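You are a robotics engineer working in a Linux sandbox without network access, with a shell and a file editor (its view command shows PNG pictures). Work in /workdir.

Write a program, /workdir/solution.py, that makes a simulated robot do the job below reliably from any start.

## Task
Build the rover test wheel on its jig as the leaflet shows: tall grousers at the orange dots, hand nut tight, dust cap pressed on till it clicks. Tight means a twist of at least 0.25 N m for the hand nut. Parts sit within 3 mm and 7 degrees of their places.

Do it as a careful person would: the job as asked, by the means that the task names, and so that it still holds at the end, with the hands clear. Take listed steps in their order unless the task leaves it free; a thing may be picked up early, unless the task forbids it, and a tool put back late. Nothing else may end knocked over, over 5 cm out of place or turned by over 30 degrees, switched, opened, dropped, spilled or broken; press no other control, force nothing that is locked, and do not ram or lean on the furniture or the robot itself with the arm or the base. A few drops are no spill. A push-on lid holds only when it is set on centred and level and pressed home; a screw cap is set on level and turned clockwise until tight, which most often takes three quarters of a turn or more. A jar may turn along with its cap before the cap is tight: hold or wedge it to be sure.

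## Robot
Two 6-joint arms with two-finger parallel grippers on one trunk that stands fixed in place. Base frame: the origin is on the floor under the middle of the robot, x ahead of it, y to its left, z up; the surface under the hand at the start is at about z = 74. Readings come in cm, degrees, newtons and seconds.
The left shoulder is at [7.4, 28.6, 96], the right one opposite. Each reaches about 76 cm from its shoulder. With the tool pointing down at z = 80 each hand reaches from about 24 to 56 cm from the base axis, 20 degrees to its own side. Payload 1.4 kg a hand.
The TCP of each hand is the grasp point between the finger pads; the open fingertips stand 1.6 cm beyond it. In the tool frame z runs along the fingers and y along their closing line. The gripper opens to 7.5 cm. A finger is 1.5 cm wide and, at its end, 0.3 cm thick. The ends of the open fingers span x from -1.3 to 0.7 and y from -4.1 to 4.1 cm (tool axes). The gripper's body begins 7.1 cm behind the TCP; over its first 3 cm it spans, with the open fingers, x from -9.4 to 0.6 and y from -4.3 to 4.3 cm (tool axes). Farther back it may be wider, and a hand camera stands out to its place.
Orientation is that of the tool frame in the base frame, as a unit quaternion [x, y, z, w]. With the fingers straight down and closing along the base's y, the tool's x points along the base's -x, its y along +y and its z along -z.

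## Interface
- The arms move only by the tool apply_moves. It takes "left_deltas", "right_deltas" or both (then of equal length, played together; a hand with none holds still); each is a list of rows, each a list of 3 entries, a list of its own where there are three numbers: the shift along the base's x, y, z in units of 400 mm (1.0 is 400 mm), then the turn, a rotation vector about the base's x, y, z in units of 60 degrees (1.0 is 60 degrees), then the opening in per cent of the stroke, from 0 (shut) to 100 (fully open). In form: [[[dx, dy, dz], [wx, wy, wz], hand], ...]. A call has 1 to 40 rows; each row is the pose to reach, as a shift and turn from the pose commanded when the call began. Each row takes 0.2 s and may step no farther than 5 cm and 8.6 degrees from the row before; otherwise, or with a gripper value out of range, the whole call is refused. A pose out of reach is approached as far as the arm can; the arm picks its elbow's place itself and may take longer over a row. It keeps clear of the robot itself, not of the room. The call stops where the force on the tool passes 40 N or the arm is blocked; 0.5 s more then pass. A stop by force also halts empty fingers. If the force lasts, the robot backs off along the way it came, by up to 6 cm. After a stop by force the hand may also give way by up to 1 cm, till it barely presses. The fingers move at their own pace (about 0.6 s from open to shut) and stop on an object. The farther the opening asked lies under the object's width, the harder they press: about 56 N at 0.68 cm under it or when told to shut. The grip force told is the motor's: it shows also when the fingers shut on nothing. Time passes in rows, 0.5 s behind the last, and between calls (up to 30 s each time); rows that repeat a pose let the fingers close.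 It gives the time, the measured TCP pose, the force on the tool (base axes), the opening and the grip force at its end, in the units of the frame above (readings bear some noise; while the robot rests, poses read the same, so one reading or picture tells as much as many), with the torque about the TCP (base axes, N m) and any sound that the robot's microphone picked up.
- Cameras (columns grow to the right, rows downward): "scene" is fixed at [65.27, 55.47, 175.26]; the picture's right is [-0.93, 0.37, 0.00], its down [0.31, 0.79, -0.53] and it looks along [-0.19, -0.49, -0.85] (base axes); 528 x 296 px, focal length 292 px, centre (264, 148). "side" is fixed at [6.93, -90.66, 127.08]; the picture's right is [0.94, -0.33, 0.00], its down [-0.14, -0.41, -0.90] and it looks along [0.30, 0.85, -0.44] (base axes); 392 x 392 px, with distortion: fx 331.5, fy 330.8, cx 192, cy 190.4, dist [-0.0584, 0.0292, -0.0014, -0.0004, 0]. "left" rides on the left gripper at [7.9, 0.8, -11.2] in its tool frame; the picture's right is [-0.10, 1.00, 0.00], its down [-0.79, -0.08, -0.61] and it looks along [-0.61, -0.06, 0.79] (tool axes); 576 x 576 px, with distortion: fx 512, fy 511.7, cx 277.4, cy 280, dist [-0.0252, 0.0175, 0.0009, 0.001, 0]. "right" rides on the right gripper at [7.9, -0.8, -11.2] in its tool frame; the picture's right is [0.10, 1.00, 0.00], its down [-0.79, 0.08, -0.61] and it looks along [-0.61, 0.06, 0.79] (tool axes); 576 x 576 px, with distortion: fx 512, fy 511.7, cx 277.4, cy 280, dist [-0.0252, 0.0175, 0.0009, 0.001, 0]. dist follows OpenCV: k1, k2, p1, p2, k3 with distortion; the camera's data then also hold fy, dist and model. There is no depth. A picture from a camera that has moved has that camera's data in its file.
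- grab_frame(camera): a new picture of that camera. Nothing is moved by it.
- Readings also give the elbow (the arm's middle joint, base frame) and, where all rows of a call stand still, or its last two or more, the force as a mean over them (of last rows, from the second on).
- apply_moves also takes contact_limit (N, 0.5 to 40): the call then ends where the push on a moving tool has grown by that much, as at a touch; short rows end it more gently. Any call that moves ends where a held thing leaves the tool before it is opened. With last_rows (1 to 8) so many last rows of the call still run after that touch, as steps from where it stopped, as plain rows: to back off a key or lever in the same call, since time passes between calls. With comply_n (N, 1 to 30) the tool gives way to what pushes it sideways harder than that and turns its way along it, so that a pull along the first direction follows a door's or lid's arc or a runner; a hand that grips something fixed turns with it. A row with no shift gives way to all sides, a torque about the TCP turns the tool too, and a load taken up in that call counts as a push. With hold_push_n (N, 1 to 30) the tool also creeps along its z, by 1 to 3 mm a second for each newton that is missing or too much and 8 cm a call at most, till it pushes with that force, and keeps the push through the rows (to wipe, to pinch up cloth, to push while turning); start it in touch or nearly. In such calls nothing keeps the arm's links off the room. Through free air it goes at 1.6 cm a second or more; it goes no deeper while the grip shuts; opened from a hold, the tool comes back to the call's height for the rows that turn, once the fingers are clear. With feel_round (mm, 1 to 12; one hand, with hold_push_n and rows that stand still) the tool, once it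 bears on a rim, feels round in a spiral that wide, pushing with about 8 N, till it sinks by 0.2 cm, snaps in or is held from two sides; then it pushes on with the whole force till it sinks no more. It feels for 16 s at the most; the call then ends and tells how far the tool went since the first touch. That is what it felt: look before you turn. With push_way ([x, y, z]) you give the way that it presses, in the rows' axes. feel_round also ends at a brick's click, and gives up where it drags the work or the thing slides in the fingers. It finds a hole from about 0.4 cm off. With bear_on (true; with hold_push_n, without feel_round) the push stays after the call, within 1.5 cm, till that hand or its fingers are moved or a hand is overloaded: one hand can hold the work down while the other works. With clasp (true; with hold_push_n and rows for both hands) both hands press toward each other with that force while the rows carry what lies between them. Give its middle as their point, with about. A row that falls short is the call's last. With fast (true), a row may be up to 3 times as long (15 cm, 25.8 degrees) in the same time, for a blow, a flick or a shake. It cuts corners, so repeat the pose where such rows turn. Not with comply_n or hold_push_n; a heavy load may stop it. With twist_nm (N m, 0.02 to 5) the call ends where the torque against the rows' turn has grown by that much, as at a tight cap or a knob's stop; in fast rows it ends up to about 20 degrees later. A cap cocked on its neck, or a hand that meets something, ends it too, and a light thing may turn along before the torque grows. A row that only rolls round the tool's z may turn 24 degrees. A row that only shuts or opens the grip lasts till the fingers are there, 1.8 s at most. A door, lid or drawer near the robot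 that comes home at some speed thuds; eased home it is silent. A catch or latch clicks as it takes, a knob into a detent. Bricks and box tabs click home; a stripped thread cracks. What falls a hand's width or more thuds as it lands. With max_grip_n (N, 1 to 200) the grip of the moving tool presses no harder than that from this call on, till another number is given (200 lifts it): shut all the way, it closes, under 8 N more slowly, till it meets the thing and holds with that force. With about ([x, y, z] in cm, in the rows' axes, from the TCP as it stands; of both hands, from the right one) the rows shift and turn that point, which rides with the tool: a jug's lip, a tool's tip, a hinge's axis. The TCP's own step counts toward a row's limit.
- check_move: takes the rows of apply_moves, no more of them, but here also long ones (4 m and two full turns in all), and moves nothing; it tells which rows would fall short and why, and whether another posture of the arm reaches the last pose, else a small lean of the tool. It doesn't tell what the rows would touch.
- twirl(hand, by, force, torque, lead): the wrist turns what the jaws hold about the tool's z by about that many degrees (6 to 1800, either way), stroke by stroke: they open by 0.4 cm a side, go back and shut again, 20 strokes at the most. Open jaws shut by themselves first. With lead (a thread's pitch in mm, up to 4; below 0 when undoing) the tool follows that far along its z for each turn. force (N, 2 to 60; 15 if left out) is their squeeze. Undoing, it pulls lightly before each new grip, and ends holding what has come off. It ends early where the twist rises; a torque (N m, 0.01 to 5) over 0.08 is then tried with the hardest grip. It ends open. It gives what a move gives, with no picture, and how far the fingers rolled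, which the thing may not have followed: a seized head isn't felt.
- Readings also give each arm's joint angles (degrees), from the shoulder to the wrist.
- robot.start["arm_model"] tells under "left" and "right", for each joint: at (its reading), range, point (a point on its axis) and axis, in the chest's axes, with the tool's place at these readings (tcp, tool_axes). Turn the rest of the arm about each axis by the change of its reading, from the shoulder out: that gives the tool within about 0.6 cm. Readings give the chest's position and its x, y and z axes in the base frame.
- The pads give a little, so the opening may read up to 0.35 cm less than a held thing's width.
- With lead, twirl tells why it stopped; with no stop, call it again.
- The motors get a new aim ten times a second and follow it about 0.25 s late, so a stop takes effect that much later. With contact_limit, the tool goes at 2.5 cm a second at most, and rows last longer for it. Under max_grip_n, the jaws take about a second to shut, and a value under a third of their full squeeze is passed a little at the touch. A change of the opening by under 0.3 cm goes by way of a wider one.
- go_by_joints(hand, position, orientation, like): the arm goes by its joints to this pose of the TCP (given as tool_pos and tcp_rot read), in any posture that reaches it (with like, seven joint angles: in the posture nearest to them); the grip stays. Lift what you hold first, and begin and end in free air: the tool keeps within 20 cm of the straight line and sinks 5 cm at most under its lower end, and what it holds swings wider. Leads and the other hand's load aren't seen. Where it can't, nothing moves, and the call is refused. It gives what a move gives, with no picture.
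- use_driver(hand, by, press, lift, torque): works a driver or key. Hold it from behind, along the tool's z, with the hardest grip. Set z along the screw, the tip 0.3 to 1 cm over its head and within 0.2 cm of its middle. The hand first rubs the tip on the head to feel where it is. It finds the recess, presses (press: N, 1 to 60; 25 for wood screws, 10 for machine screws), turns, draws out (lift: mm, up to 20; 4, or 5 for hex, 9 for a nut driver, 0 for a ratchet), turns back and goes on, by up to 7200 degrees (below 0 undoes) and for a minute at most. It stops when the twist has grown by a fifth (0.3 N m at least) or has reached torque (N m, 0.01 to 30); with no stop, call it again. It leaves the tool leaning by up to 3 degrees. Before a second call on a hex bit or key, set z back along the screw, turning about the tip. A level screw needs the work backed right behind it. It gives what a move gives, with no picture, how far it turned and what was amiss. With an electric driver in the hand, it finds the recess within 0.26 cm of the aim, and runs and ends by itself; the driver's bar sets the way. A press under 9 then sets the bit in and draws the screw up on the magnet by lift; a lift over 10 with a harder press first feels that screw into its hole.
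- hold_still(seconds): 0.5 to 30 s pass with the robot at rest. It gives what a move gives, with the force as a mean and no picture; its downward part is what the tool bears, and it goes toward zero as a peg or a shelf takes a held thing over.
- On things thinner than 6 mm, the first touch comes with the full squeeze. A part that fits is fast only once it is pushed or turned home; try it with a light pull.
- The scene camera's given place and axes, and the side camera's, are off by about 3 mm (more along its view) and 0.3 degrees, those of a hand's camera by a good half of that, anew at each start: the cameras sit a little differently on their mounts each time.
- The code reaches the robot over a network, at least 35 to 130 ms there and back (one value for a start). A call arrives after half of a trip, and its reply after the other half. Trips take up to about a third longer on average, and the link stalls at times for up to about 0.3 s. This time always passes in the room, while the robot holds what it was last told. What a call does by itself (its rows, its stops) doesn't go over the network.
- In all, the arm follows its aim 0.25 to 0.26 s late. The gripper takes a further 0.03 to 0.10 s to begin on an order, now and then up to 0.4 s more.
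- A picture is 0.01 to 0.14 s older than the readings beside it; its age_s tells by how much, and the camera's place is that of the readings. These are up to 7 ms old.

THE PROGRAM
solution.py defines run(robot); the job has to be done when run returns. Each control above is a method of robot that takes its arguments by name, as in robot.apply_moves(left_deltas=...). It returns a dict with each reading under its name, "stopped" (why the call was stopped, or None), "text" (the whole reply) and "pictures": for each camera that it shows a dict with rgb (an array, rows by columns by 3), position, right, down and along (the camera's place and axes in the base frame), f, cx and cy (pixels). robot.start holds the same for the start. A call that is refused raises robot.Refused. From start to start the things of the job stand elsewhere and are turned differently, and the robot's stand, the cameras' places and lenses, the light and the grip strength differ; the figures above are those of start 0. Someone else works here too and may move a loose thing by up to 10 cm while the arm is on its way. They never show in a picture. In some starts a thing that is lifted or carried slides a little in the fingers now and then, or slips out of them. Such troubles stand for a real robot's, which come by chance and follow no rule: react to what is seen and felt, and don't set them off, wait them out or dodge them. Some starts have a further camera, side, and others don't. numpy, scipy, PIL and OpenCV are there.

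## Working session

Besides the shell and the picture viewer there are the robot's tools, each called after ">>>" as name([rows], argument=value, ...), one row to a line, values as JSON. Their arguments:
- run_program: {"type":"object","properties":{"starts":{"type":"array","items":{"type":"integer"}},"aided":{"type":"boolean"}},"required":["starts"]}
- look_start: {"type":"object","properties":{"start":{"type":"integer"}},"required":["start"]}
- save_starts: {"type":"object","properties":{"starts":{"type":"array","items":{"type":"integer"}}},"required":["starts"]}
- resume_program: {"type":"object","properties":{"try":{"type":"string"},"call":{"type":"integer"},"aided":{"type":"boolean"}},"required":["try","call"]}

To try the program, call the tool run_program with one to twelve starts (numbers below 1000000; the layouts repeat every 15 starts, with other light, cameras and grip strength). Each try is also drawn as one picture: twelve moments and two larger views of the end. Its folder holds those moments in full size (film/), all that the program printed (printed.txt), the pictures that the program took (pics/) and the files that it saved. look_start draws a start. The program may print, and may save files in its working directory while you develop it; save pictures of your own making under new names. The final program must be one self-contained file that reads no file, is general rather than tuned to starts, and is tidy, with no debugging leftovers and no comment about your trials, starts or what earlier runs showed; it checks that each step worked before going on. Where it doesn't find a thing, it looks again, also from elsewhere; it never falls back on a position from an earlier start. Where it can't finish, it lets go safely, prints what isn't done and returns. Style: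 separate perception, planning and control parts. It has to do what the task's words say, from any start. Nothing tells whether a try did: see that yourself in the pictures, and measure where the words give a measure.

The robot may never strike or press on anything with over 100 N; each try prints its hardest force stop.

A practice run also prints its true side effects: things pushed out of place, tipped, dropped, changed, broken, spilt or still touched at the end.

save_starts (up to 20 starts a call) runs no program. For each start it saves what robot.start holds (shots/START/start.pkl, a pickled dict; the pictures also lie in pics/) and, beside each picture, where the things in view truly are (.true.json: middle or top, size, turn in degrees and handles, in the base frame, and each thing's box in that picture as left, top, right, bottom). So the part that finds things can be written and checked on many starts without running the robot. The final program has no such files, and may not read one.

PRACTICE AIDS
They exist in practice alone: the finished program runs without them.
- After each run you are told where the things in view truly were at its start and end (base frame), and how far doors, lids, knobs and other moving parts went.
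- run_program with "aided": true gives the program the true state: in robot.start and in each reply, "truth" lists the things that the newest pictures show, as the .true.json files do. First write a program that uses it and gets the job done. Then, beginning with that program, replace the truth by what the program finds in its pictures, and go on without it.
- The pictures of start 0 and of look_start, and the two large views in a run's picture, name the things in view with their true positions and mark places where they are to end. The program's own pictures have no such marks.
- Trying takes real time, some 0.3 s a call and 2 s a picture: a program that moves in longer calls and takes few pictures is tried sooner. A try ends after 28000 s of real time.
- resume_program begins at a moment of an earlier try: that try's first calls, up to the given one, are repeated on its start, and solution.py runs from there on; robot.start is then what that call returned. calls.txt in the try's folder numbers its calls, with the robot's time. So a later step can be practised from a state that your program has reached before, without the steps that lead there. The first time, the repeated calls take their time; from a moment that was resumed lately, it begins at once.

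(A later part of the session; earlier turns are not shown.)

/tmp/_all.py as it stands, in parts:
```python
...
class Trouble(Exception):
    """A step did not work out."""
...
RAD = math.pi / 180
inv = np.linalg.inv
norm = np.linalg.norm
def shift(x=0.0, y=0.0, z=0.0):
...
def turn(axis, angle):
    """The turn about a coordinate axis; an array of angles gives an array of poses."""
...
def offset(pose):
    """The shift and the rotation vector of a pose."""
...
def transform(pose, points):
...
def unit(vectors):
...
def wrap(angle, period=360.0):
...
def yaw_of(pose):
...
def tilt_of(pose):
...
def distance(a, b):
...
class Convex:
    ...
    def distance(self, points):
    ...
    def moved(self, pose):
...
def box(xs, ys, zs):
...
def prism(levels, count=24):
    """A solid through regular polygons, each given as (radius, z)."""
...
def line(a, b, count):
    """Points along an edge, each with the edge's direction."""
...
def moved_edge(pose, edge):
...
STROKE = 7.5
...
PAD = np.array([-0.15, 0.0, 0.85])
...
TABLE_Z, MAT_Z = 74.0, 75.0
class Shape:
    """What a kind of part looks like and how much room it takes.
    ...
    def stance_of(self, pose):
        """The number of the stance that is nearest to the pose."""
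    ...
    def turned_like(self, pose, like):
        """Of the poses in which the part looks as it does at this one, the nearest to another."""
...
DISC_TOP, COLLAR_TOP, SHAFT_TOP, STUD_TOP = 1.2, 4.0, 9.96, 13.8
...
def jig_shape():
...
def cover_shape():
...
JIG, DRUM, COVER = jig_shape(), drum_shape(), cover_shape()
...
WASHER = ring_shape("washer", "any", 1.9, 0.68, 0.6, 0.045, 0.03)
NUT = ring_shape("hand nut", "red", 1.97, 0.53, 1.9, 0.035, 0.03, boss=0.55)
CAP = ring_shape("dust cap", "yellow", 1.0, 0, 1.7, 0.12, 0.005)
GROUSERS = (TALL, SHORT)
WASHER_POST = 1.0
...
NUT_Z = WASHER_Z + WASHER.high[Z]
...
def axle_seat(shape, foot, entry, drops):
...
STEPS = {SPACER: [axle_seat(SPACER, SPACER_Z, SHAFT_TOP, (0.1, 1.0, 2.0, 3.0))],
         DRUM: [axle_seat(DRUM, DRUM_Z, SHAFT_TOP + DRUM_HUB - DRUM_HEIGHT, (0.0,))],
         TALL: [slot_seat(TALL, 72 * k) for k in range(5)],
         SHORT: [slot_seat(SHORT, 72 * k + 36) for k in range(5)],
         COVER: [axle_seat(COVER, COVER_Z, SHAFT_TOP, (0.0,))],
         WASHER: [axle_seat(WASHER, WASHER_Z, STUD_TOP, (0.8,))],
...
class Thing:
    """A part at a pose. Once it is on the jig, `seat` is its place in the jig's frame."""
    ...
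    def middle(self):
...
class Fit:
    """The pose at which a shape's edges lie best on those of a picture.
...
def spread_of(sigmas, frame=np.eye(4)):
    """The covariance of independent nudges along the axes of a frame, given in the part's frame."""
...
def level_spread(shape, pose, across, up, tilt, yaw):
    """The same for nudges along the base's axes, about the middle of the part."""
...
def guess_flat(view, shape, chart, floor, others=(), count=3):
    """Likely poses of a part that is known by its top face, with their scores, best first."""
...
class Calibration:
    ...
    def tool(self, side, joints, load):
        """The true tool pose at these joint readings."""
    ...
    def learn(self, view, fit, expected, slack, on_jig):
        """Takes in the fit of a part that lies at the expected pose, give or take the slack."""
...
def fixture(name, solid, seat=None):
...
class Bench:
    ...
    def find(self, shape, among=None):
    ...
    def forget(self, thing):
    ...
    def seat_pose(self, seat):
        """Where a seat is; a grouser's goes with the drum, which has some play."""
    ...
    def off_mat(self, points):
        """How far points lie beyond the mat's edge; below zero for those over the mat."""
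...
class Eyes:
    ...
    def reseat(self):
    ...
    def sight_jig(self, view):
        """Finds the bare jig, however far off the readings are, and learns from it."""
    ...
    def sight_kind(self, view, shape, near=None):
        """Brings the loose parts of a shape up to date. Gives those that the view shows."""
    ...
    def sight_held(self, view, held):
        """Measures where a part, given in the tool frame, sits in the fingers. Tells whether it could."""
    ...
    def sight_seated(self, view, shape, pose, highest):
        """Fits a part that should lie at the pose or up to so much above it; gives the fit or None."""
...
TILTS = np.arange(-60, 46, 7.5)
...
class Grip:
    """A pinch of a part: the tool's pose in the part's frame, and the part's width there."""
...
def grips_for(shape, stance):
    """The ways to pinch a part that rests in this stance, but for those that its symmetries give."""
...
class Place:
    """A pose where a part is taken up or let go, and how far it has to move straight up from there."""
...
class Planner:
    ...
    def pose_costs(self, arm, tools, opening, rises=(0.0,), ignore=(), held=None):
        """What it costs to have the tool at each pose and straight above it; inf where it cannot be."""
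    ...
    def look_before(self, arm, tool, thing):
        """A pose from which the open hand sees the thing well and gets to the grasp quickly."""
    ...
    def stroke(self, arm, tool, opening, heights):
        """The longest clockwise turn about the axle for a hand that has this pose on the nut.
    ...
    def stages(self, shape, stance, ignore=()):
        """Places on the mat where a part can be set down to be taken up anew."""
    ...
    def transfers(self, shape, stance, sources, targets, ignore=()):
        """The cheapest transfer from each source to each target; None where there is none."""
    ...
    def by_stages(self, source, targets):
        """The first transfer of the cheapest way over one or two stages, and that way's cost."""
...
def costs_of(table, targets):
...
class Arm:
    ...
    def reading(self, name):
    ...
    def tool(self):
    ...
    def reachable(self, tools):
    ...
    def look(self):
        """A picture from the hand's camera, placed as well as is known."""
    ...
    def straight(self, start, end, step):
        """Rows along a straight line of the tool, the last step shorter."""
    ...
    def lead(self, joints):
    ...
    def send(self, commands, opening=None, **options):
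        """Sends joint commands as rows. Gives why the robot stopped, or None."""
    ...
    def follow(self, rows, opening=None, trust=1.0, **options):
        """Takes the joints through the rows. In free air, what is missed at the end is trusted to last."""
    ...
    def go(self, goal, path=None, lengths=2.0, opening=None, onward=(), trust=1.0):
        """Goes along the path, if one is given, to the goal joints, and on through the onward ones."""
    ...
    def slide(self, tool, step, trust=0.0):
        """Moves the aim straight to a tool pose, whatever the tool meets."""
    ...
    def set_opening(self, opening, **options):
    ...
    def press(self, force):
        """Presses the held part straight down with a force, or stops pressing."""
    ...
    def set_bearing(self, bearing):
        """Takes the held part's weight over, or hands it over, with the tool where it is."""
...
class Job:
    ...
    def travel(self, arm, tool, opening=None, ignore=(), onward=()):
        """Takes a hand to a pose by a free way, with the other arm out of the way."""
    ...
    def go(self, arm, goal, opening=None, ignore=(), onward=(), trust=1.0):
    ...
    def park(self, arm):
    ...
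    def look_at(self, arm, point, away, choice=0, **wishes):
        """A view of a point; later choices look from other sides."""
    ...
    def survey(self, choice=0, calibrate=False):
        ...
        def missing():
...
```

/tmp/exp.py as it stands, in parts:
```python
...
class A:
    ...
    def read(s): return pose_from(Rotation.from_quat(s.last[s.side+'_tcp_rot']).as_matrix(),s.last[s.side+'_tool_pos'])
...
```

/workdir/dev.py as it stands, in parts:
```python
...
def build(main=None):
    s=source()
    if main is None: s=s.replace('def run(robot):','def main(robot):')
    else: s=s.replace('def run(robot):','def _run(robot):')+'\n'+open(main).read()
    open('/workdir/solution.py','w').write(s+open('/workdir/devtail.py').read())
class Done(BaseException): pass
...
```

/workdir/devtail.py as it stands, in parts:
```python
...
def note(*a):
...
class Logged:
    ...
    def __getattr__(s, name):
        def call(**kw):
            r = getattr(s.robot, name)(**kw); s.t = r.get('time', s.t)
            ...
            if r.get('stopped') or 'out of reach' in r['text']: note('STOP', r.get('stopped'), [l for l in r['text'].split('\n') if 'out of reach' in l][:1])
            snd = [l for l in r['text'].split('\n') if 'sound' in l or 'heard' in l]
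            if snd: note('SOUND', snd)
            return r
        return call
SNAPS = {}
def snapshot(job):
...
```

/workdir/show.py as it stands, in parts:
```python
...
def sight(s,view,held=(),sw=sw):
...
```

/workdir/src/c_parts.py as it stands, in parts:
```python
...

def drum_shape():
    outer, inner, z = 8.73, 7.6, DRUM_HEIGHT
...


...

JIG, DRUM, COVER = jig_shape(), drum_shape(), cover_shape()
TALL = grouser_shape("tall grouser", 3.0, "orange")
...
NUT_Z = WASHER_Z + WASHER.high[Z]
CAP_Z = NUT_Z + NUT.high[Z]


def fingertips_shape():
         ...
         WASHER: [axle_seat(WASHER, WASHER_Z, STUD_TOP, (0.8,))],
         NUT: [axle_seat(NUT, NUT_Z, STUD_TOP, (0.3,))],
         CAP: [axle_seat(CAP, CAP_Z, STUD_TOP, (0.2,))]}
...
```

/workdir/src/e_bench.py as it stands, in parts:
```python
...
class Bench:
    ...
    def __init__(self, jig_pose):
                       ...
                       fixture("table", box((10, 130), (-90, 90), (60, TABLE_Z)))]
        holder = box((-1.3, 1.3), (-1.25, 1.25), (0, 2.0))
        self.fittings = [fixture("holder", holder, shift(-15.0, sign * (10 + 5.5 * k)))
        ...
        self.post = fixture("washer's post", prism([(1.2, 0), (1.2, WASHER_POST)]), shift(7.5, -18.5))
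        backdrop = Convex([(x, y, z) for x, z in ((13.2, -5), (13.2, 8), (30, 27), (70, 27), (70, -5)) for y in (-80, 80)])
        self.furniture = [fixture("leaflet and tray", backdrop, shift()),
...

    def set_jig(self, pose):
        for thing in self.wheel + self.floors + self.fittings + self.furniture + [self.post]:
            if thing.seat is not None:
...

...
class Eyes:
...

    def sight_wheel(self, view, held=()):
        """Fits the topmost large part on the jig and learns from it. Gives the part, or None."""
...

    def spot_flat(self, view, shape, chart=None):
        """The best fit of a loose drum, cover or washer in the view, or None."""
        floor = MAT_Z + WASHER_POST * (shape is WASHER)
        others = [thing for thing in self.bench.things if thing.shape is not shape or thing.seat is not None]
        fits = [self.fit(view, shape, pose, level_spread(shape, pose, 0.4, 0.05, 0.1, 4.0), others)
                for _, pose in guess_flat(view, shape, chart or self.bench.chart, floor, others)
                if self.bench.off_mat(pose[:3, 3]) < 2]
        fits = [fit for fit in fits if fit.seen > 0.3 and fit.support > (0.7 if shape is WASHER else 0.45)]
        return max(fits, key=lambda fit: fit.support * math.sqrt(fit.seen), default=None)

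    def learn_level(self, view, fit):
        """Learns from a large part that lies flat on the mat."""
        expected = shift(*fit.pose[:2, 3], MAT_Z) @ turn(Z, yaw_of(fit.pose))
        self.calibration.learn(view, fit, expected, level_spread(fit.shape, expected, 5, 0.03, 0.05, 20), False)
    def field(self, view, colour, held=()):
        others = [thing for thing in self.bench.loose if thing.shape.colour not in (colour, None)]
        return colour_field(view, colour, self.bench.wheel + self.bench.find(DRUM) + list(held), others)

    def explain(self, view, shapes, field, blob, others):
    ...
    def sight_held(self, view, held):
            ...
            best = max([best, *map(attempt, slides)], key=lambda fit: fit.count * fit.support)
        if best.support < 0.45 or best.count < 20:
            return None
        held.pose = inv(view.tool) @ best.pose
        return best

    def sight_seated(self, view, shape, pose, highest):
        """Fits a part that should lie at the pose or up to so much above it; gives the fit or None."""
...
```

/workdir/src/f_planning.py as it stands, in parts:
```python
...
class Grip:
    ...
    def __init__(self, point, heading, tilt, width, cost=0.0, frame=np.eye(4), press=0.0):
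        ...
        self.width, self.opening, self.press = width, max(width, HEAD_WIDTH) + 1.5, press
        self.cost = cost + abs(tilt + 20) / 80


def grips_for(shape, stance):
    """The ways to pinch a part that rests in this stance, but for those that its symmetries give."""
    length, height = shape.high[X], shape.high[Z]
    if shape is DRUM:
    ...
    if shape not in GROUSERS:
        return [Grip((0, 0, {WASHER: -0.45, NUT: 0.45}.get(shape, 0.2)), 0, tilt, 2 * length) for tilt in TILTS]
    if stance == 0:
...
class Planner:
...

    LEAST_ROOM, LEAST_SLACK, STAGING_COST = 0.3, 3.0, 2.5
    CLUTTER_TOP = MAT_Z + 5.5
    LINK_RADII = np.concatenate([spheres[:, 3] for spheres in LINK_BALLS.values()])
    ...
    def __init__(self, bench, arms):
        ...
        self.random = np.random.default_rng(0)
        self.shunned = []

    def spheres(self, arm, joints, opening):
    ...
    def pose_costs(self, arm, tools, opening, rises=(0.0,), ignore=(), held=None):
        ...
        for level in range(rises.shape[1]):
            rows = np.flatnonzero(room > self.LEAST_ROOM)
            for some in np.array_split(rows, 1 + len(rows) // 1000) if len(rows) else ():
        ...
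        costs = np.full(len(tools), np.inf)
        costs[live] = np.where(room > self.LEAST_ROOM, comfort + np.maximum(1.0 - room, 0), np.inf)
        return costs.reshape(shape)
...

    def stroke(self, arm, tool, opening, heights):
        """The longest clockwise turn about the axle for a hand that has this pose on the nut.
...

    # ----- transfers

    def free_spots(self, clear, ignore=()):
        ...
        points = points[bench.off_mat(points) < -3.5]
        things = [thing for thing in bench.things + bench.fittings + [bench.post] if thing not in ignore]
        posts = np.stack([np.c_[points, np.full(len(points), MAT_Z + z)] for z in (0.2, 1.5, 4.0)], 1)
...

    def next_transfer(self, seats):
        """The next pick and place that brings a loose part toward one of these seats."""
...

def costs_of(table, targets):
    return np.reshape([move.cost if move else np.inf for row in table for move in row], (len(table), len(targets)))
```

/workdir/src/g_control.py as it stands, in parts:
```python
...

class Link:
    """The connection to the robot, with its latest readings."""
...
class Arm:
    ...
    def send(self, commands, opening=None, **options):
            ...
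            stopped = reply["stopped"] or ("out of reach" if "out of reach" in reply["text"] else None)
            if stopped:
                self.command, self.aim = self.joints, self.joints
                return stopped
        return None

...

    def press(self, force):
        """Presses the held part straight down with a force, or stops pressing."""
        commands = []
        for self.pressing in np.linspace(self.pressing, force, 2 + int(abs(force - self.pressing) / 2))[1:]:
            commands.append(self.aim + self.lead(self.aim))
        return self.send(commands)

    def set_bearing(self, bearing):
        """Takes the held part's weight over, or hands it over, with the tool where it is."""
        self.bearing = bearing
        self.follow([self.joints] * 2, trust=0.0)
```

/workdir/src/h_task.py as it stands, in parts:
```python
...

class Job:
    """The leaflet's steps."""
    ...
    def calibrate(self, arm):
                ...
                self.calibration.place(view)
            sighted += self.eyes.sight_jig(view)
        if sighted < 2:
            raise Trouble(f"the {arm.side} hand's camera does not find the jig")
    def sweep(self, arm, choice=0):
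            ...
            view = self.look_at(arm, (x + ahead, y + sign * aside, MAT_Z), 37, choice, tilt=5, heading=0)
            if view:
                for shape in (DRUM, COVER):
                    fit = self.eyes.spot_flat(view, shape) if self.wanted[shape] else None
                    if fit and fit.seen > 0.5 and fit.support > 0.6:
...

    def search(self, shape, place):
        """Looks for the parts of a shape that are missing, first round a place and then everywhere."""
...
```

View /workdir/v/a.png

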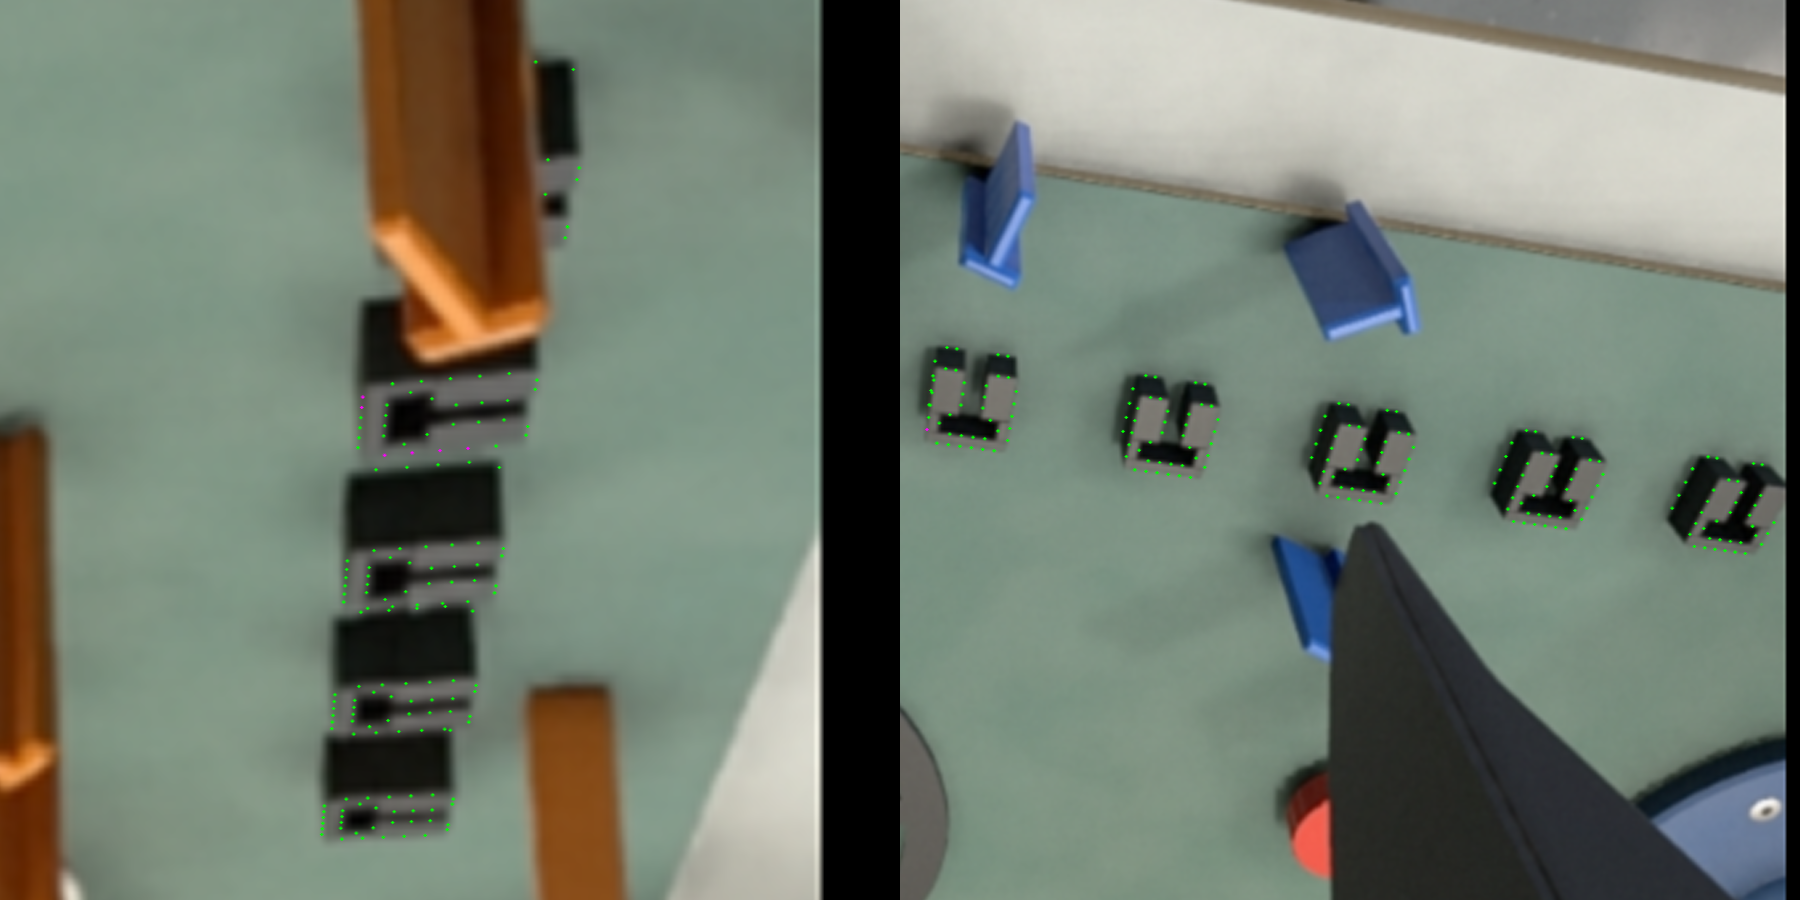

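```bash
cd /workdir; cp -r src old/src_013; python - <<'EOF'
def edit(p,*pairs):
    s=open(p).read()
    for a,b in pairs:
        assert s.count(a)==1,(p,a,s.count(a))
        s=s.replace(a,b)
    open(p,'w').write(s)
open('/workdir/ed.py','w').write('''def edit(p,*pairs):
    p='/workdir/src/'+[f for f in sorted(__import__('os').listdir('/workdir/src')) if f.startswith(p)][0]
    s=open(p).read()
    for a,b in pairs:
        if isinstance(a,tuple): i=s.index(a[0]); j=s.index(a[1],i) if a[1] else len(s); s=s[:i]+b+s[j:]; continue
        assert s.count(a)==1,(p,a,s.count(a))
        s=s.replace(a,b)
    open(p,'w').write(s)
''')
EOF
python - <<'EOF'
from ed import edit
edit('c',
('''def drum_shape():''','''def holders_shape():
    """The row of slotted blocks on the mat, in the jig's frame."""
    near, far, half, z = -16.6, -14.4, 1.1, 1.37
    side = [(far, half), (near, half), (near, 0.3), (-15.3, 0.3), (-15.3, 0.8), (-14.7, 0.8)]
    top = side + [(x, -y) for x, y in side[::-1]]
    foot = [((far, half), (near, half)), ((near, half), (near, 0.3))]
    foot += [((a[0], -a[1]), (b[0], -b[1])) for a, b in foot]
    edge = np.vstack([line((*a, level), (*b, level), round(2.4 * math.dist(a, b)))
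                      for level, pairs in ((z, zip(top, top[1:] + top[:1])), (0, foot)) for a, b in pairs])
    places = [shift(y=sign * (10 + 5.5 * k)) for sign in (1, -1) for k in range(5)]
    return Shape("holders", [box((near, far), (-half, half), (0, z)).moved(place) for place in places],
                 [("any", np.vstack([moved_edge(place, edge) for place in places]))])


def drum_shape():'''),
('JIG, DRUM, COVER = jig_shape(), drum_shape(), cover_shape()','JIG, HOLDERS, DRUM, COVER = jig_shape(), holders_shape(), drum_shape(), cover_shape()'),
('''CAP_Z = NUT_Z + NUT.high[Z]
''','''CAP_Z = NUT_Z + NUT.high[Z]
THREAD_LENGTH, THREAD_PITCH = 0.85, 0.15
'''),
('NUT: [axle_seat(NUT, NUT_Z, STUD_TOP, (0.3,))]','NUT: [axle_seat(NUT, NUT_Z, STUD_TOP, (THREAD_LENGTH + 0.2,))]'),
)
edit('e',
(('        holder = box((-1.3','        backdrop = '),'''        self.holders = Thing(HOLDERS, jig_pose, seat=np.eye(4))
        self.post = fixture("washer's post", prism([(1.1, 0), (1.1, WASHER_POST), (0.4, WASHER_POST + 0.7)]),
                            shift(7.5, -18.5))
        self.fittings = [self.holders, self.post]
'''),
('self.floors + self.fittings + self.furniture + [self.post]:','self.floors + self.fittings + self.furniture:'),
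('''    def sight_wheel(self, view, held=()):''','''    def sight_holders(self, view, held=()):
        """Learns from the holders, if the view shows enough of them."""
        self.reseat()
        pose, slack = self.bench.jig.pose, spread_of([0.04] * 6)
        spread = slack + self.calibration.spread(view, pose, True)
        fit = Fit(view, HOLDERS, pose, spread, self.bench.things + list(held), (16, 11, 7, 5, 3, 2, 2))
        if fit.support > 0.7 and fit.count > 70:
            self.calibration.learn(view, fit, pose, slack, True)
            self.reseat()
        note("  holders", fit.support, fit.count, offset(inv(pose) @ fit.pose))

    def sight_wheel(self, view, held=()):'''),
(('        floor = MAT_Z + WASHER_POST * (shape is WASHER)','        fits = [fit for fit in fits if fit.seen'),'''        others = [thing for thing in self.bench.things if thing.shape is not shape or thing.seat is not None]
        guesses = [pose for _, pose in guess_flat(view, shape, chart or self.bench.chart, MAT_Z, others)]
        if shape is WASHER:
            post = self.bench.post.pose
            raised = [pose for _, pose in guess_flat(view, shape, chart or self.bench.chart, MAT_Z + WASHER_POST, others)]
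            guesses = ([pose for pose in guesses if distance(pose, post) > 2.8]
                       + [pose for pose in raised if distance(pose, post) < 2.5])
        fits = [self.fit(view, shape, pose, level_spread(shape, pose, 0.4, 0.05, 0.1, 4.0), others)
                for pose in guesses if self.bench.off_mat(pose[:3, 3]) < 2]
'''),
('''        others = [thing for thing in self.bench.loose if thing.shape.colour not in (colour, None)]
''','''        others = [thing for thing in self.bench.loose if thing.shape.colour not in (colour, None)]
        others.append(self.bench.holders)
'''),
(('    def sight_seated(',None),'''    def sight_seated(self, view, thing, highest):
        """How far over its seat a part on the jig stands, up to the highest; None if it does not show."""
        shape, others = thing.shape, [other for other in self.bench.things if other is not thing]
        slack = level_spread(shape, thing.pose, 0.07, 0.3, 1.0, 2.0)
        fits = [self.fit(view, shape, shift(z=lift) @ thing.pose, slack, others, True)
                for lift in np.arange(0, highest + 0.3, 0.5)]
        fits = [fit for fit in fits if norm((fit.pose - thing.pose)[:2, 3]) < 0.4]
        best = max(fits, key=lambda fit: fit.count * fit.support ** 2, default=None)
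        note("  seated", shape.name, best and (round(best.support, 2), best.count, offset(inv(thing.pose) @ best.pose)))
        if best is None or best.support < 0.55 or best.count < 15:
            return None
        return (best.pose - thing.pose)[Z, 3]
'''),
)
edit('f',
('''        self.cost = cost + abs(tilt + 20) / 80
''','''        self.cost = cost + abs(tilt + 20) / 80

    def holds(self, opening):
        """Whether shut fingers that read this opening have the part between them."""
        return max(self.width - 0.55, 0.14) < opening < self.width + 0.35
'''),
('''        return [Grip((0, 0, {WASHER: -0.45, NUT: 0.45}.get(shape, 0.2)), 0, tilt, 2 * length) for tilt in TILTS]''',
'''        levels = {WASHER: ((-0.45, 0.0), (0.0, 1.0)), NUT: ((0.45, 0.0),)}.get(shape, ((0.2, 0.0),))
        return [Grip((0, 0, z), 0, tilt, 2 * length, cost) for z, cost in levels for tilt in TILTS]'''),
('''    LEAST_ROOM, LEAST_SLACK, STAGING_COST = 0.3, 3.0, 2.5
''','''    LEAST_SLACK, STAGING_COST = 3.0, 2.5
'''),
('''        self.shunned = []
''','''        self.shunned, self.least_room = [], 0.3
'''),
('rows = np.flatnonzero(room > self.LEAST_ROOM)','rows = np.flatnonzero(room > self.least_room)'),
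('np.where(room > self.LEAST_ROOM, comfort','np.where(room > self.least_room, comfort'),
(('    def stroke(self','    # ----- transfers'),'''    def best_stroke(self):
        """The arm and the grip that turn the nut farthest at one go, with its yaws before and after."""
        yaws, options = np.arange(0, 360, 4.0), []
        ignore = [self.bench.jig, *self.bench.find(NUT, self.bench.mounted)]
        for arm, grip in itertools.product(self.arms, grips_for(NUT, 0)):
            tools = shift(*self.bench.jig.pose[:3, 3]) @ turn(Z, yaws) @ grip.pose
            free = np.isfinite(self.pose_costs(arm, tools, grip.opening, (NUT_Z - 0.4, STUD_TOP + 1), ignore))
            runs = [np.cumprod(np.roll(free, -k - 1)[::-1]).sum() for k in range(len(yaws))]
            first, span = yaws[np.argmax(runs)], 4.0 * (max(runs) - 1)
            spare = max(4.0, (span - 140) / 2)
            options.append((min(span, 150) - 60 * grip.cost, arm, grip, first - spare, first - span + spare))
        _, arm, grip, first, last = max(options, key=lambda option: option[0])
        if first - last < 20:
            raise Trouble("no hand can turn the nut")
        return arm, grip, first, last

'''),
('bench.things + bench.fittings + [bench.post] if','bench.things + bench.fittings if'),
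(('    def next_transfer(self, seats):','def costs_of('),'''    def toward(self, seats):
        """The next pick and place that brings a loose part toward one of these seats, or None."""
        shape, jig = seats[0].shape, self.bench.jig.pose
        targets = [Place(shift(z=drop) @ jig @ seat.pose, seat.clear - drop, seat=seat, drop=drop)
                   for seat in seats for drop in seat.drops]
        sources = [Place(thing.pose, 4.0, thing=thing) for thing in self.bench.find(shape)]
        upright = [source for source in sources if shape.stance_of(source.pose) == 0]
        table = self.transfers(shape, 0, upright, targets)
        costs = costs_of(table, targets)
        pairs = zip(*linear_sum_assignment(np.minimum(costs, 2 * self.STAGING_COST + 1)))
        direct = min((table[s][t] for s, t in pairs if table[s][t]), key=lambda move: move.cost, default=None)
        if direct and direct.cost < self.STAGING_COST + 1.5:
            return direct
        for source in sorted(sources, key=lambda source: source not in upright):
            staged, cost = self.by_stages(source, targets)
            if staged:
                return direct if direct and direct.cost < cost else staged
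        return direct

    def clearing(self, shape):
        """A pick and place that takes a small part away from beside a part of this shape, or None."""
        pairs = [(norm(thing.middle - other.middle) - shape.radius, other) for thing in self.bench.find(shape)
                 for other in self.bench.loose if other is not thing and other.shape.colour]
        for _, other in sorted((pair for pair in pairs if pair[0] < 8), key=lambda pair: pair[0]):
            stance = other.shape.stance_of(other.pose)
            moves = self.transfers(other.shape, stance, [Place(other.pose, 4.0, thing=other)],
                                   self.stages(other.shape, stance), [other])[0]
            if any(moves):
                return min(filter(None, moves), key=lambda move: move.cost)
        return None

    def next_transfer(self, seats):
        """The next pick and place on the way to one of these seats, with less and less room if need be."""
        shape = seats[0].shape
        move = self.toward(seats)
        if move is None and self.shunned:
            self.shunned = []
            move = self.toward(seats)
        usual = self.least_room
        for self.least_room in (0.05, -0.2):
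            move = move or self.toward(seats) or self.clearing(shape)
        self.least_room = usual
        if move is None:
            raise Trouble(f"no grip brings a {shape.name} to its place")
        return move


'''),
)
edit('g',
('''        if stopped:
            raise Trouble(f"the {self.side} arm was stopped: {stopped}")
        self.command = self.command + trust * (self.joints - self.aim)
''','''        if stopped:
            raise Stopped(f"the {self.side} arm was stopped: {stopped}")
        self.command = self.command + trust * (self.joints - self.aim)
'''),
('''class Link:''','''class Stopped(Trouble):
    """The robot ended a move early."""


class Link:'''),
(('    def press(self, force):','    def set_bearing'),'''    def press(self, force):
        """Presses straight down with a force, or stops pressing. Tells whether something clicked."""
        commands = []
        for self.pressing in np.linspace(self.pressing, force, 2 + int(abs(force - self.pressing) / 2))[1:]:
            commands.append(self.aim + self.lead(self.aim))
        if self.send(commands):
            self.pressing = 0.0
        return "click" in self.link.readings["text"]

    def twist(self, point):
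        """The torque (N m) with which the hand turns clockwise about an upright line through the point."""
        lever = (self.tool[:3, 3] - point) / 100
        return self.reading("ft_torque")[Z] + np.cross(lever, self.reading("ft_force"))[Z]

'''),
)
edit('h',
('''            sighted += self.eyes.sight_jig(view)
''','''            if self.eyes.sight_jig(view):
                sighted += 1
                self.eyes.sight_holders(view)
'''),
('''            if view:
                for shape in (DRUM, COVER):''','''            if view:
                self.eyes.sight_holders(view)
                for shape in (DRUM, COVER):'''),
(('    def search(self',None),'''    def missing(self, shape):
        return len(self.bench.find(shape)) < self.wanted[shape]

    def nearest_arm(self, point):
        return min(self.arms, key=lambda arm: norm(arm.chain.base[:2, 3] - point[:2]))

    def search(self, shape, place):
        """Looks for the parts of a shape that are missing, first round a place and then everywhere."""
        for choice in range(2):
            view = self.missing(shape) and self.look_at(self.nearest_arm(place), (*place[:2], MAT_Z), 36, choice, tilt=5)
            if view:
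                self.eyes.sight_holders(view)
                self.eyes.sight_kind(view, shape)
        for choice in range(3):
            if self.missing(shape) and (choice == 0 or not self.bench.find(shape)):
                self.survey(choice)
        if not self.bench.find(shape):
            raise Trouble(f"no {shape.name} is to be found")

    # ----- taking parts up and setting them down

    def pick(self, move):
        """Takes up the part of a transfer where it is seen to lie."""
        arm, thing, grip = move.arm, move.source.thing, move.grip
        planned = thing.pose
        self.travel(arm, self.planner.look_before(arm, planned @ move.taken, thing), STROKE)
        view = arm.look()
        self.eyes.sight_holders(view)
        if thing not in self.eyes.sight_kind(view, thing.shape, thing.middle):
            self.bench.forget(thing)
            raise Trouble(f"the {thing.shape.name} is not where it was")
        change = offset(inv(planned) @ thing.pose)
        note("pick", arm.side, thing.shape.name, thing.middle, "change", change, "cost", move.cost, "seat" if move.target.seat else "stage")
        if norm(change[:3]) > 2.0 or norm(change[3:]) > 15:
            raise Trouble(f"the {thing.shape.name} has moved")
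        grasp = thing.pose @ move.taken
        hover = shift(z=move.source.rise) @ grasp
        descent = arm.straight(hover, shift(z=-grip.press) @ grasp, 1.2)
        self.go(arm, arm.reachable(hover), grip.opening, [thing], descent, trust=0.0)
        miss = (inv(arm.tool) @ grasp @ shift(*PAD))[:3, 3] - PAD
        arm.set_opening(0.0, max_grip_n=FULL_GRIP)
        note(" miss", miss, "width", arm.opening, grip.width)
        self.bench.forget(thing)
        if not grip.holds(arm.opening):
            arm.set_opening(grip.opening)
            raise Trouble(f"the fingers missed the {thing.shape.name}")
        arm.held, arm.bearing = Thing(thing.shape, shift(miss[X], 0, miss[Z]) @ inv(grip.pose)), True
        move.origin = thing.shape.turned_like(thing.pose, grasp @ inv(grip.pose))
        arm.lift(move.source.rise)
        self.eyes.sight_held(arm.look(), arm.held)

    def release(self, arm, grip, rise, resting=True):
        """Lets the held part go and draws the hand up. Gives the part."""
        thing = Thing(arm.held.shape, arm.tool @ arm.held.pose)
        if resting:
            arm.set_bearing(False)
        arm.set_opening(grip.opening)
        arm.held = None
        arm.lift(rise)
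        return thing

    def set_down(self, arm, grip, goal):
        """Sets the held part down at a pose on the bench."""
        self.travel(arm, shift(z=3.0) @ goal @ inv(arm.held.pose))
        view = arm.look()
        self.eyes.sight_held(view, arm.held)
        self.eyes.sight_holders(view, [Thing(arm.held.shape, view.tool @ arm.held.pose)])
        hover, rest = (shift(z=z) @ goal @ inv(arm.held.pose) for z in (1.5, -0.3))
        arm.go(arm.reachable(hover), onward=arm.straight(hover, rest, 0.5), trust=0.0)
        note(" set down", offset(inv(goal) @ arm.tool @ arm.held.pose))
        self.bench.loose.append(self.release(arm, grip, 4.0))

    def recover(self, move):
        """Frees the hand after a transfer has failed; a part that it still holds goes back."""
        arm = move.arm
        if arm.pressing:
            arm.press(0.0)
        if arm.held and not move.grip.holds(arm.opening):
            arm.held = None
        if not arm.held:
            arm.lift(4.0)
            return
        lowest = transform(arm.tool @ arm.held.pose, arm.held.shape.corners)[:, Z].min()
        arm.lift(max(MAT_Z + STUD_TOP + 1 - lowest, 0.5))
        self.planner.shunned.append((arm.side, move.target.pose @ move.put))
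        self.set_down(arm, move.grip, move.origin)

    # ----- putting parts on the jig

    def align(self, arm, seat, twin):
        """Brings the held part over its seat, by sight. Gives the pose of the seated part."""
        goal = self.bench.seat_pose(seat) @ twin
        self.travel(arm, shift(z=seat.clear) @ goal @ inv(arm.held.pose))
        for count in range(5):
            if count < 2:
                view = arm.look()
                self.eyes.sight_held(view, arm.held)
                anchor = self.eyes.sight_wheel(view, [Thing(seat.shape, view.tool @ arm.held.pose)])
                goal = self.bench.seat_pose(seat) @ twin
                truly(self, arm, goal)
            hover = shift(z=seat.clear) @ goal
            error = offset(inv(hover) @ arm.tool @ arm.held.pose)
            note("  err", error, anchor and anchor.shape.name)
            if norm(error[:2]) < seat.play and norm(error[3:]) < 1.5:
                break
            arm.go(arm.reachable(hover @ inv(arm.held.pose)), trust=0.6)
        return goal

    def lower(self, arm, goal, height, step, trust=0.0):
        """Lowers the held part toward a height over the goal."""
        wanted = shift(z=height) @ goal
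        arm.slide(wanted @ inv(arm.held.pose), step, trust)
        note(" lower", height, offset(inv(wanted) @ arm.tool @ arm.held.pose))

    def feel(self, arm, goal, height, radii):
        """Circles round the goal with a light push, so that the held part may slip into its guide."""
        angles = np.arange(0, 1080, 45.0)
        circles = [shift(radius * math.cos(angle * RAD), radius * math.sin(angle * RAD), height)
                   for radius, angle in zip(np.linspace(*radii, len(angles)), angles)]
        arm.follow(list(arm.reachable(np.array(circles + [shift(z=height)] * 2) @ goal @ inv(arm.held.pose))), trust=0.0)
        note(" FEEL", radii, offset(inv(shift(z=height) @ goal) @ arm.tool @ arm.held.pose))

    def insert(self, move):
        """Threads the held part on to its guide. Gives the pose of the seated part."""
        arm, seat = move.arm, move.target.seat

        def entered():
            error = (arm.tool @ arm.held.pose - goal)[:3, 3]
            return error[Z] < seat.entry - 0.42 and norm(error[:2]) < 0.6

        for _ in range(3):
            goal = self.align(arm, seat, move.put @ inv(move.grip.pose))
            if seat.clear > seat.entry + 2:
                self.lower(arm, goal, seat.entry + 0.8, 1.2, trust=0.7)
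            self.lower(arm, goal, seat.entry - 1.2, 0.4)
            for radii in ((0.25, 0.5), (0.5, 0.8)):
                if not entered():
                    self.feel(arm, goal, seat.entry - 1.2, radii)
            if entered():
                return goal
            arm.lift(seat.clear - seat.entry + 0.5)
        raise Trouble(f"the {seat.shape.name} does not go in")

    def click_home(self, arm):
        """Presses the held cap down, harder and harder, till it clicks."""
        arm.set_bearing(False)
        for force in (6, 10, 14, 18, 22, 26, 30, 34):
            clicked = arm.press(force)
            note(" press", force, clicked, (inv(self.bench.jig.pose) @ arm.tool @ arm.held.pose)[:3, 3], tilt_of(arm.tool @ arm.held.pose), arm.reading("ft_force"))
            arm.look(); truly(self, arm, self.bench.jig.pose @ STEPS[CAP][0].pose)
            if clicked:
                break
        arm.press(0.0)
        if not clicked:
            raise Trouble("the dust cap does not click")

    def standing(self, arm, thing, highest):
        """How far over its seat a part is seen to stand, from here or else from elsewhere; or None."""
        lowest = None
        for choice in range(3):
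            view = arm.look() if choice == 0 else self.look_at(self.nearest_arm(thing.middle), thing.middle, 22,
                                                                choice - 1, tilt=-25)
            if view:
                self.eyes.sight_wheel(view)
                height = self.eyes.sight_seated(view, thing, highest)
                if height is not None:
                    if lowest is not None or height < 0.25:
                        return min(height, highest if lowest is None else lowest)
                    lowest = height
        return lowest

    def mount(self, move):
        """Brings the held part to its seat and sees that it is there."""
        arm, seat, drop = move.arm, move.target.seat, move.target.drop
        goal = self.insert(move)
        if seat.shape is CAP:
            self.click_home(arm)
        else:
            self.lower(arm, goal, drop or -0.4, 0.9)
        self.release(arm, move.grip, min(seat.clear - drop, 7.0), resting=not drop or seat.shape is CAP)
        thing = Thing(seat.shape, self.bench.jig.pose @ seat.pose, seat.pose)
        self.bench.mounted.append(thing)
        self.empty[seat.shape].remove(seat)
        if seat.shape is NUT:
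            self.tighten(thing)
        note(" STANDING", self.standing(arm, thing, seat.entry))

    # ----- the nut

    def twist_home(self, arm, hand, yaw, last, idle):
        """Turns the gripped nut on, little by little, till it bears the wanted twist. Gives the twist, or None."""
        arm.set_opening(0.0, max_grip_n=FULL_GRIP)
        twist = 0.0
        while twist < WANTED_TWIST:
            yaw -= np.clip((WANTED_TWIST + 0.1 - twist) / 0.17, 0.7, 3.0)
            if yaw < last:
                return None
            arm.follow([arm.reachable(hand(yaw))] * 2, trust=0.0)
            twist = arm.twist(self.bench.jig.pose[:3, 3]) - idle
            note("  twist", yaw, twist, arm.reading("ft_torque"), arm.reading("grip_force"))
        return twist

    def screw(self, nut):
        """Turns the nut down, stroke by stroke, till it is tight. Gives the twist."""
        arm, grip, first, last = self.planner.best_stroke()
        axis, idle = self.bench.jig.pose[:3, 3], []

        def hand(yaw, lift=0.0):
            return shift(*axis) @ shift(z=NUT_Z + height + lift) @ turn(Z, yaw) @ grip.pose

        def sweep(start, end, lift):
            return list(arm.reachable([hand(yaw, lift) for yaw in np.linspace(start, end, 3 + int(abs(end - start) / 8))]))

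        height = THREAD_LENGTH
        self.travel(arm, hand(first, 2.8), grip.opening)
        view = arm.look()
        self.eyes.sight_wheel(view)
        seen = self.eyes.sight_seated(view, nut, STUD_TOP - NUT_Z)
        axis, height = self.bench.jig.pose[:3, 3], height if seen is None else max(seen, 0.0)
        note(" screw", arm.side, first, last, tilt_of(grip.pose), height)
        arm.go(arm.reachable(hand(first, 1.5)), onward=arm.straight(hand(first, 1.5), hand(first), 0.6), trust=0.5)
        try:
            for _ in range(math.ceil(3200 / (first - last))):
                arm.set_opening(0.0, max_grip_n=TURNING_GRIP)
                if not grip.holds(arm.opening):
                    raise Trouble("the fingers missed the nut")
                try:
                    arm.follow(sweep(first, last, -0.25), trust=0.0, twist_nm=0.25)
                    idle.append(arm.twist(axis))
                    yaw = last
                    note("  stroke", height, idle[-1], (inv(self.bench.jig.pose) @ arm.tool @ inv(grip.pose))[:3, 3], arm.reading("grip_force"))
                except Stopped:
                    if not grip.holds(arm.opening):
                        raise
                    yaw = first + wrap(yaw_of(arm.tool @ inv(grip.pose)) - first)
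                    twist = self.twist_home(arm, hand, yaw, max(last - 2, yaw - 30), np.median(idle or [0.15]))
                    if twist:
                        return twist
                    yaw = first + wrap(yaw_of(arm.tool @ inv(grip.pose)) - first)
                height = max(height - THREAD_PITCH * (first - yaw) / 360, 0.0)
                arm.follow([arm.reachable(hand(yaw))] * 2 + sweep(yaw, first, 0.1), grip.opening, trust=0.5)
            raise Trouble("the nut does not get tight")
        finally:
            arm.follow([arm.joints] * 2, grip.opening, trust=0.0)
            arm.lift(4.0)

    def tighten(self, nut):
        for attempt in range(3):
            try:
                self.twist = self.screw(nut)
                return
            except Trouble as trouble:
                note("TROUBLE", trouble)
                if attempt == 2:
                    raise

    # ----- the leaflet

    def install(self, shape):
        """Fills all seats for parts of one shape."""
        failures = 0
        for _ in range(12 * len(self.empty[shape])):
            if not self.bench.find(shape):
                self.search(shape, self.bench.jig.middle)
            move = self.planner.next_transfer(self.empty[shape])
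            try:
                self.pick(move)
                if move.target.seat:
                    self.mount(move)
                    failures = 0
                else:
                    self.set_down(move.arm, move.grip, move.target.pose @ move.put @ inv(move.grip.pose))
            except Trouble as trouble:
                note("TROUBLE", trouble)
                failures += 1
                place = move.arm.tool[:3, 3] if move.arm.held else move.source.thing.middle
                self.recover(move)
                if failures > 5:
                    raise
                if self.empty[move.source.thing.shape]:
                    self.search(move.source.thing.shape, place)
            if not self.empty[shape]:
                return
        raise Trouble(f"the {shape.name} keeps failing")


def run(robot):
    job = Job(robot)
    job.survey(calibrate=True)
    if any(map(job.missing, STEPS)):
        job.survey(1)
    for shape in STEPS:
        job.install(shape)
    for arm in job.arms:
        job.park(arm)
'''),
('''class Job:''','''FULL_GRIP, TURNING_GRIP = 200, 27
WANTED_TWIST = 0.4


class Job:'''),
)
edit('e',
('''        if best.support < 0.45 or best.count < 20:
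            return None
        held.pose''','''        note("  held", round(best.support, 2), best.count, offset(inv(view.tool @ held.pose) @ best.pose))
        if best.support < 0.45 or best.count < 20:
            return None
        held.pose'''))
s=open('devtail.py').read()
s=s.replace("SNAPS = {}","""def truly(job, arm, goal):
    T = job.link.readings.get('truth')
    if not T: return
    sh = arm.held.shape; mine = transform(arm.tool @ arm.held.pose, [sh.middle])[0]; want = transform(goal, [sh.middle])[0]
    t = [t for t in T if sh.name in t['name']]
    if not t: return
    t = min(t, key=lambda t: norm(mine - t['centre'])); j = job.bench.jig.pose[:3, 3]
    hub = np.array([min((45.5, 50.5, 55.5), key=lambda x: abs(x - j[0])), min((-6.8, -1.8, 3.2, 8.2), key=lambda y: abs(y - j[1])), 75])
    rel = (t['centre'] - hub) - (mine - j)
    if sh in GROUSERS:
        d = [t for t in T if t['name'] == 'wheel drum']
        if not d: return
        a = d[0]['yaw'] + 18; a += 36 * round(wrap(math.degrees(math.atan2(*(want - j)[1::-1])) - a) / 36)
        rel = (t['centre'] - transform(shift(*d[0]['centre'][:2], 75) @ turn(Z, a), [(7.975 + sh.middle[0], 0, want[2] - 75)])[0]) - (mine - want)
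    note('  TRUE-mine', goal[:3, :3].T @ rel, 'z', t['centre'][2], 'tilt', t['tilt'], 'cam', unit(goal[:3, :3].T @ (mine - (arm.tool @ arm.camera)[:3, 3])))
SNAPS = {}""")
s=s.replace("if 'sound' in l or 'heard' in l]","if any(w in l for w in ('sound', 'heard', 'click', 'thud', 'crack'))]")
open('devtail.py','w').write(s)
EOF
(python dry.py 1 3 5 7 0 2 4 > /tmp/o1 2>&1 &  python dry.py 8 9 10 13 12 6 11 14 >/tmp/o2 2>&1; wait); cat /tmp/o1 /tmp/o2 | sed -E 's/([LR])(hsp|wdr|tgr|sgr|wco|wwa|hnu|dca)/\1\2/g' | awk '{o=$1" "; for(i=2;i<=NF;i++) if ($i ~ /\*|FAIL|LOOP|hsp|rror|s$/ || $i ~ /:[2-9]/) o=o" "$i; print o}'
```

```text
1  3s Lhsp:0.8/-38 Rsgr*:1.2/-19 Rsgr*:1.5/-60
3  8s Rhsp:0.8/-38 Rsgr*:1.8/14 Rsgr*:1.7/14 Lsgr*:1.3/55 Rsgr*:1.3/-29 Rsgr*:1.9/40
5  2s Lhsp:1.2/-38 Ltgr*:1.6/-65
7  4s Lhsp:1.0/-38 Lsgr*:1.4/-14 Lsgr*:1.3/50
0  4s Rhsp:0.9/-38
2  2s Lhsp:1.2/-45
4  3s Lhsp:0.9/-38
8  6s Rhsp:0.9/-38 Rtgr*:1.6/15 Rtgr*:1.4/50 Rsgr:2.3/-30
9  4s Lhsp:0.9/-38 Rsgr*:1.6/5 Rsgr*:1.5/-60
10  3s Lhsp:1.3/-45 Rsgr*:1.5/50
13  3s Lhsp:0.9/-38 Rsgr*:1.5/-60
12  3s Lhsp:1.6/-38 Rsgr*:0.9/-0
6  3s Lhsp:1.3/-38
11  2s Lhsp:0.9/-38
14  3s Lhsp:1.0/-38
```

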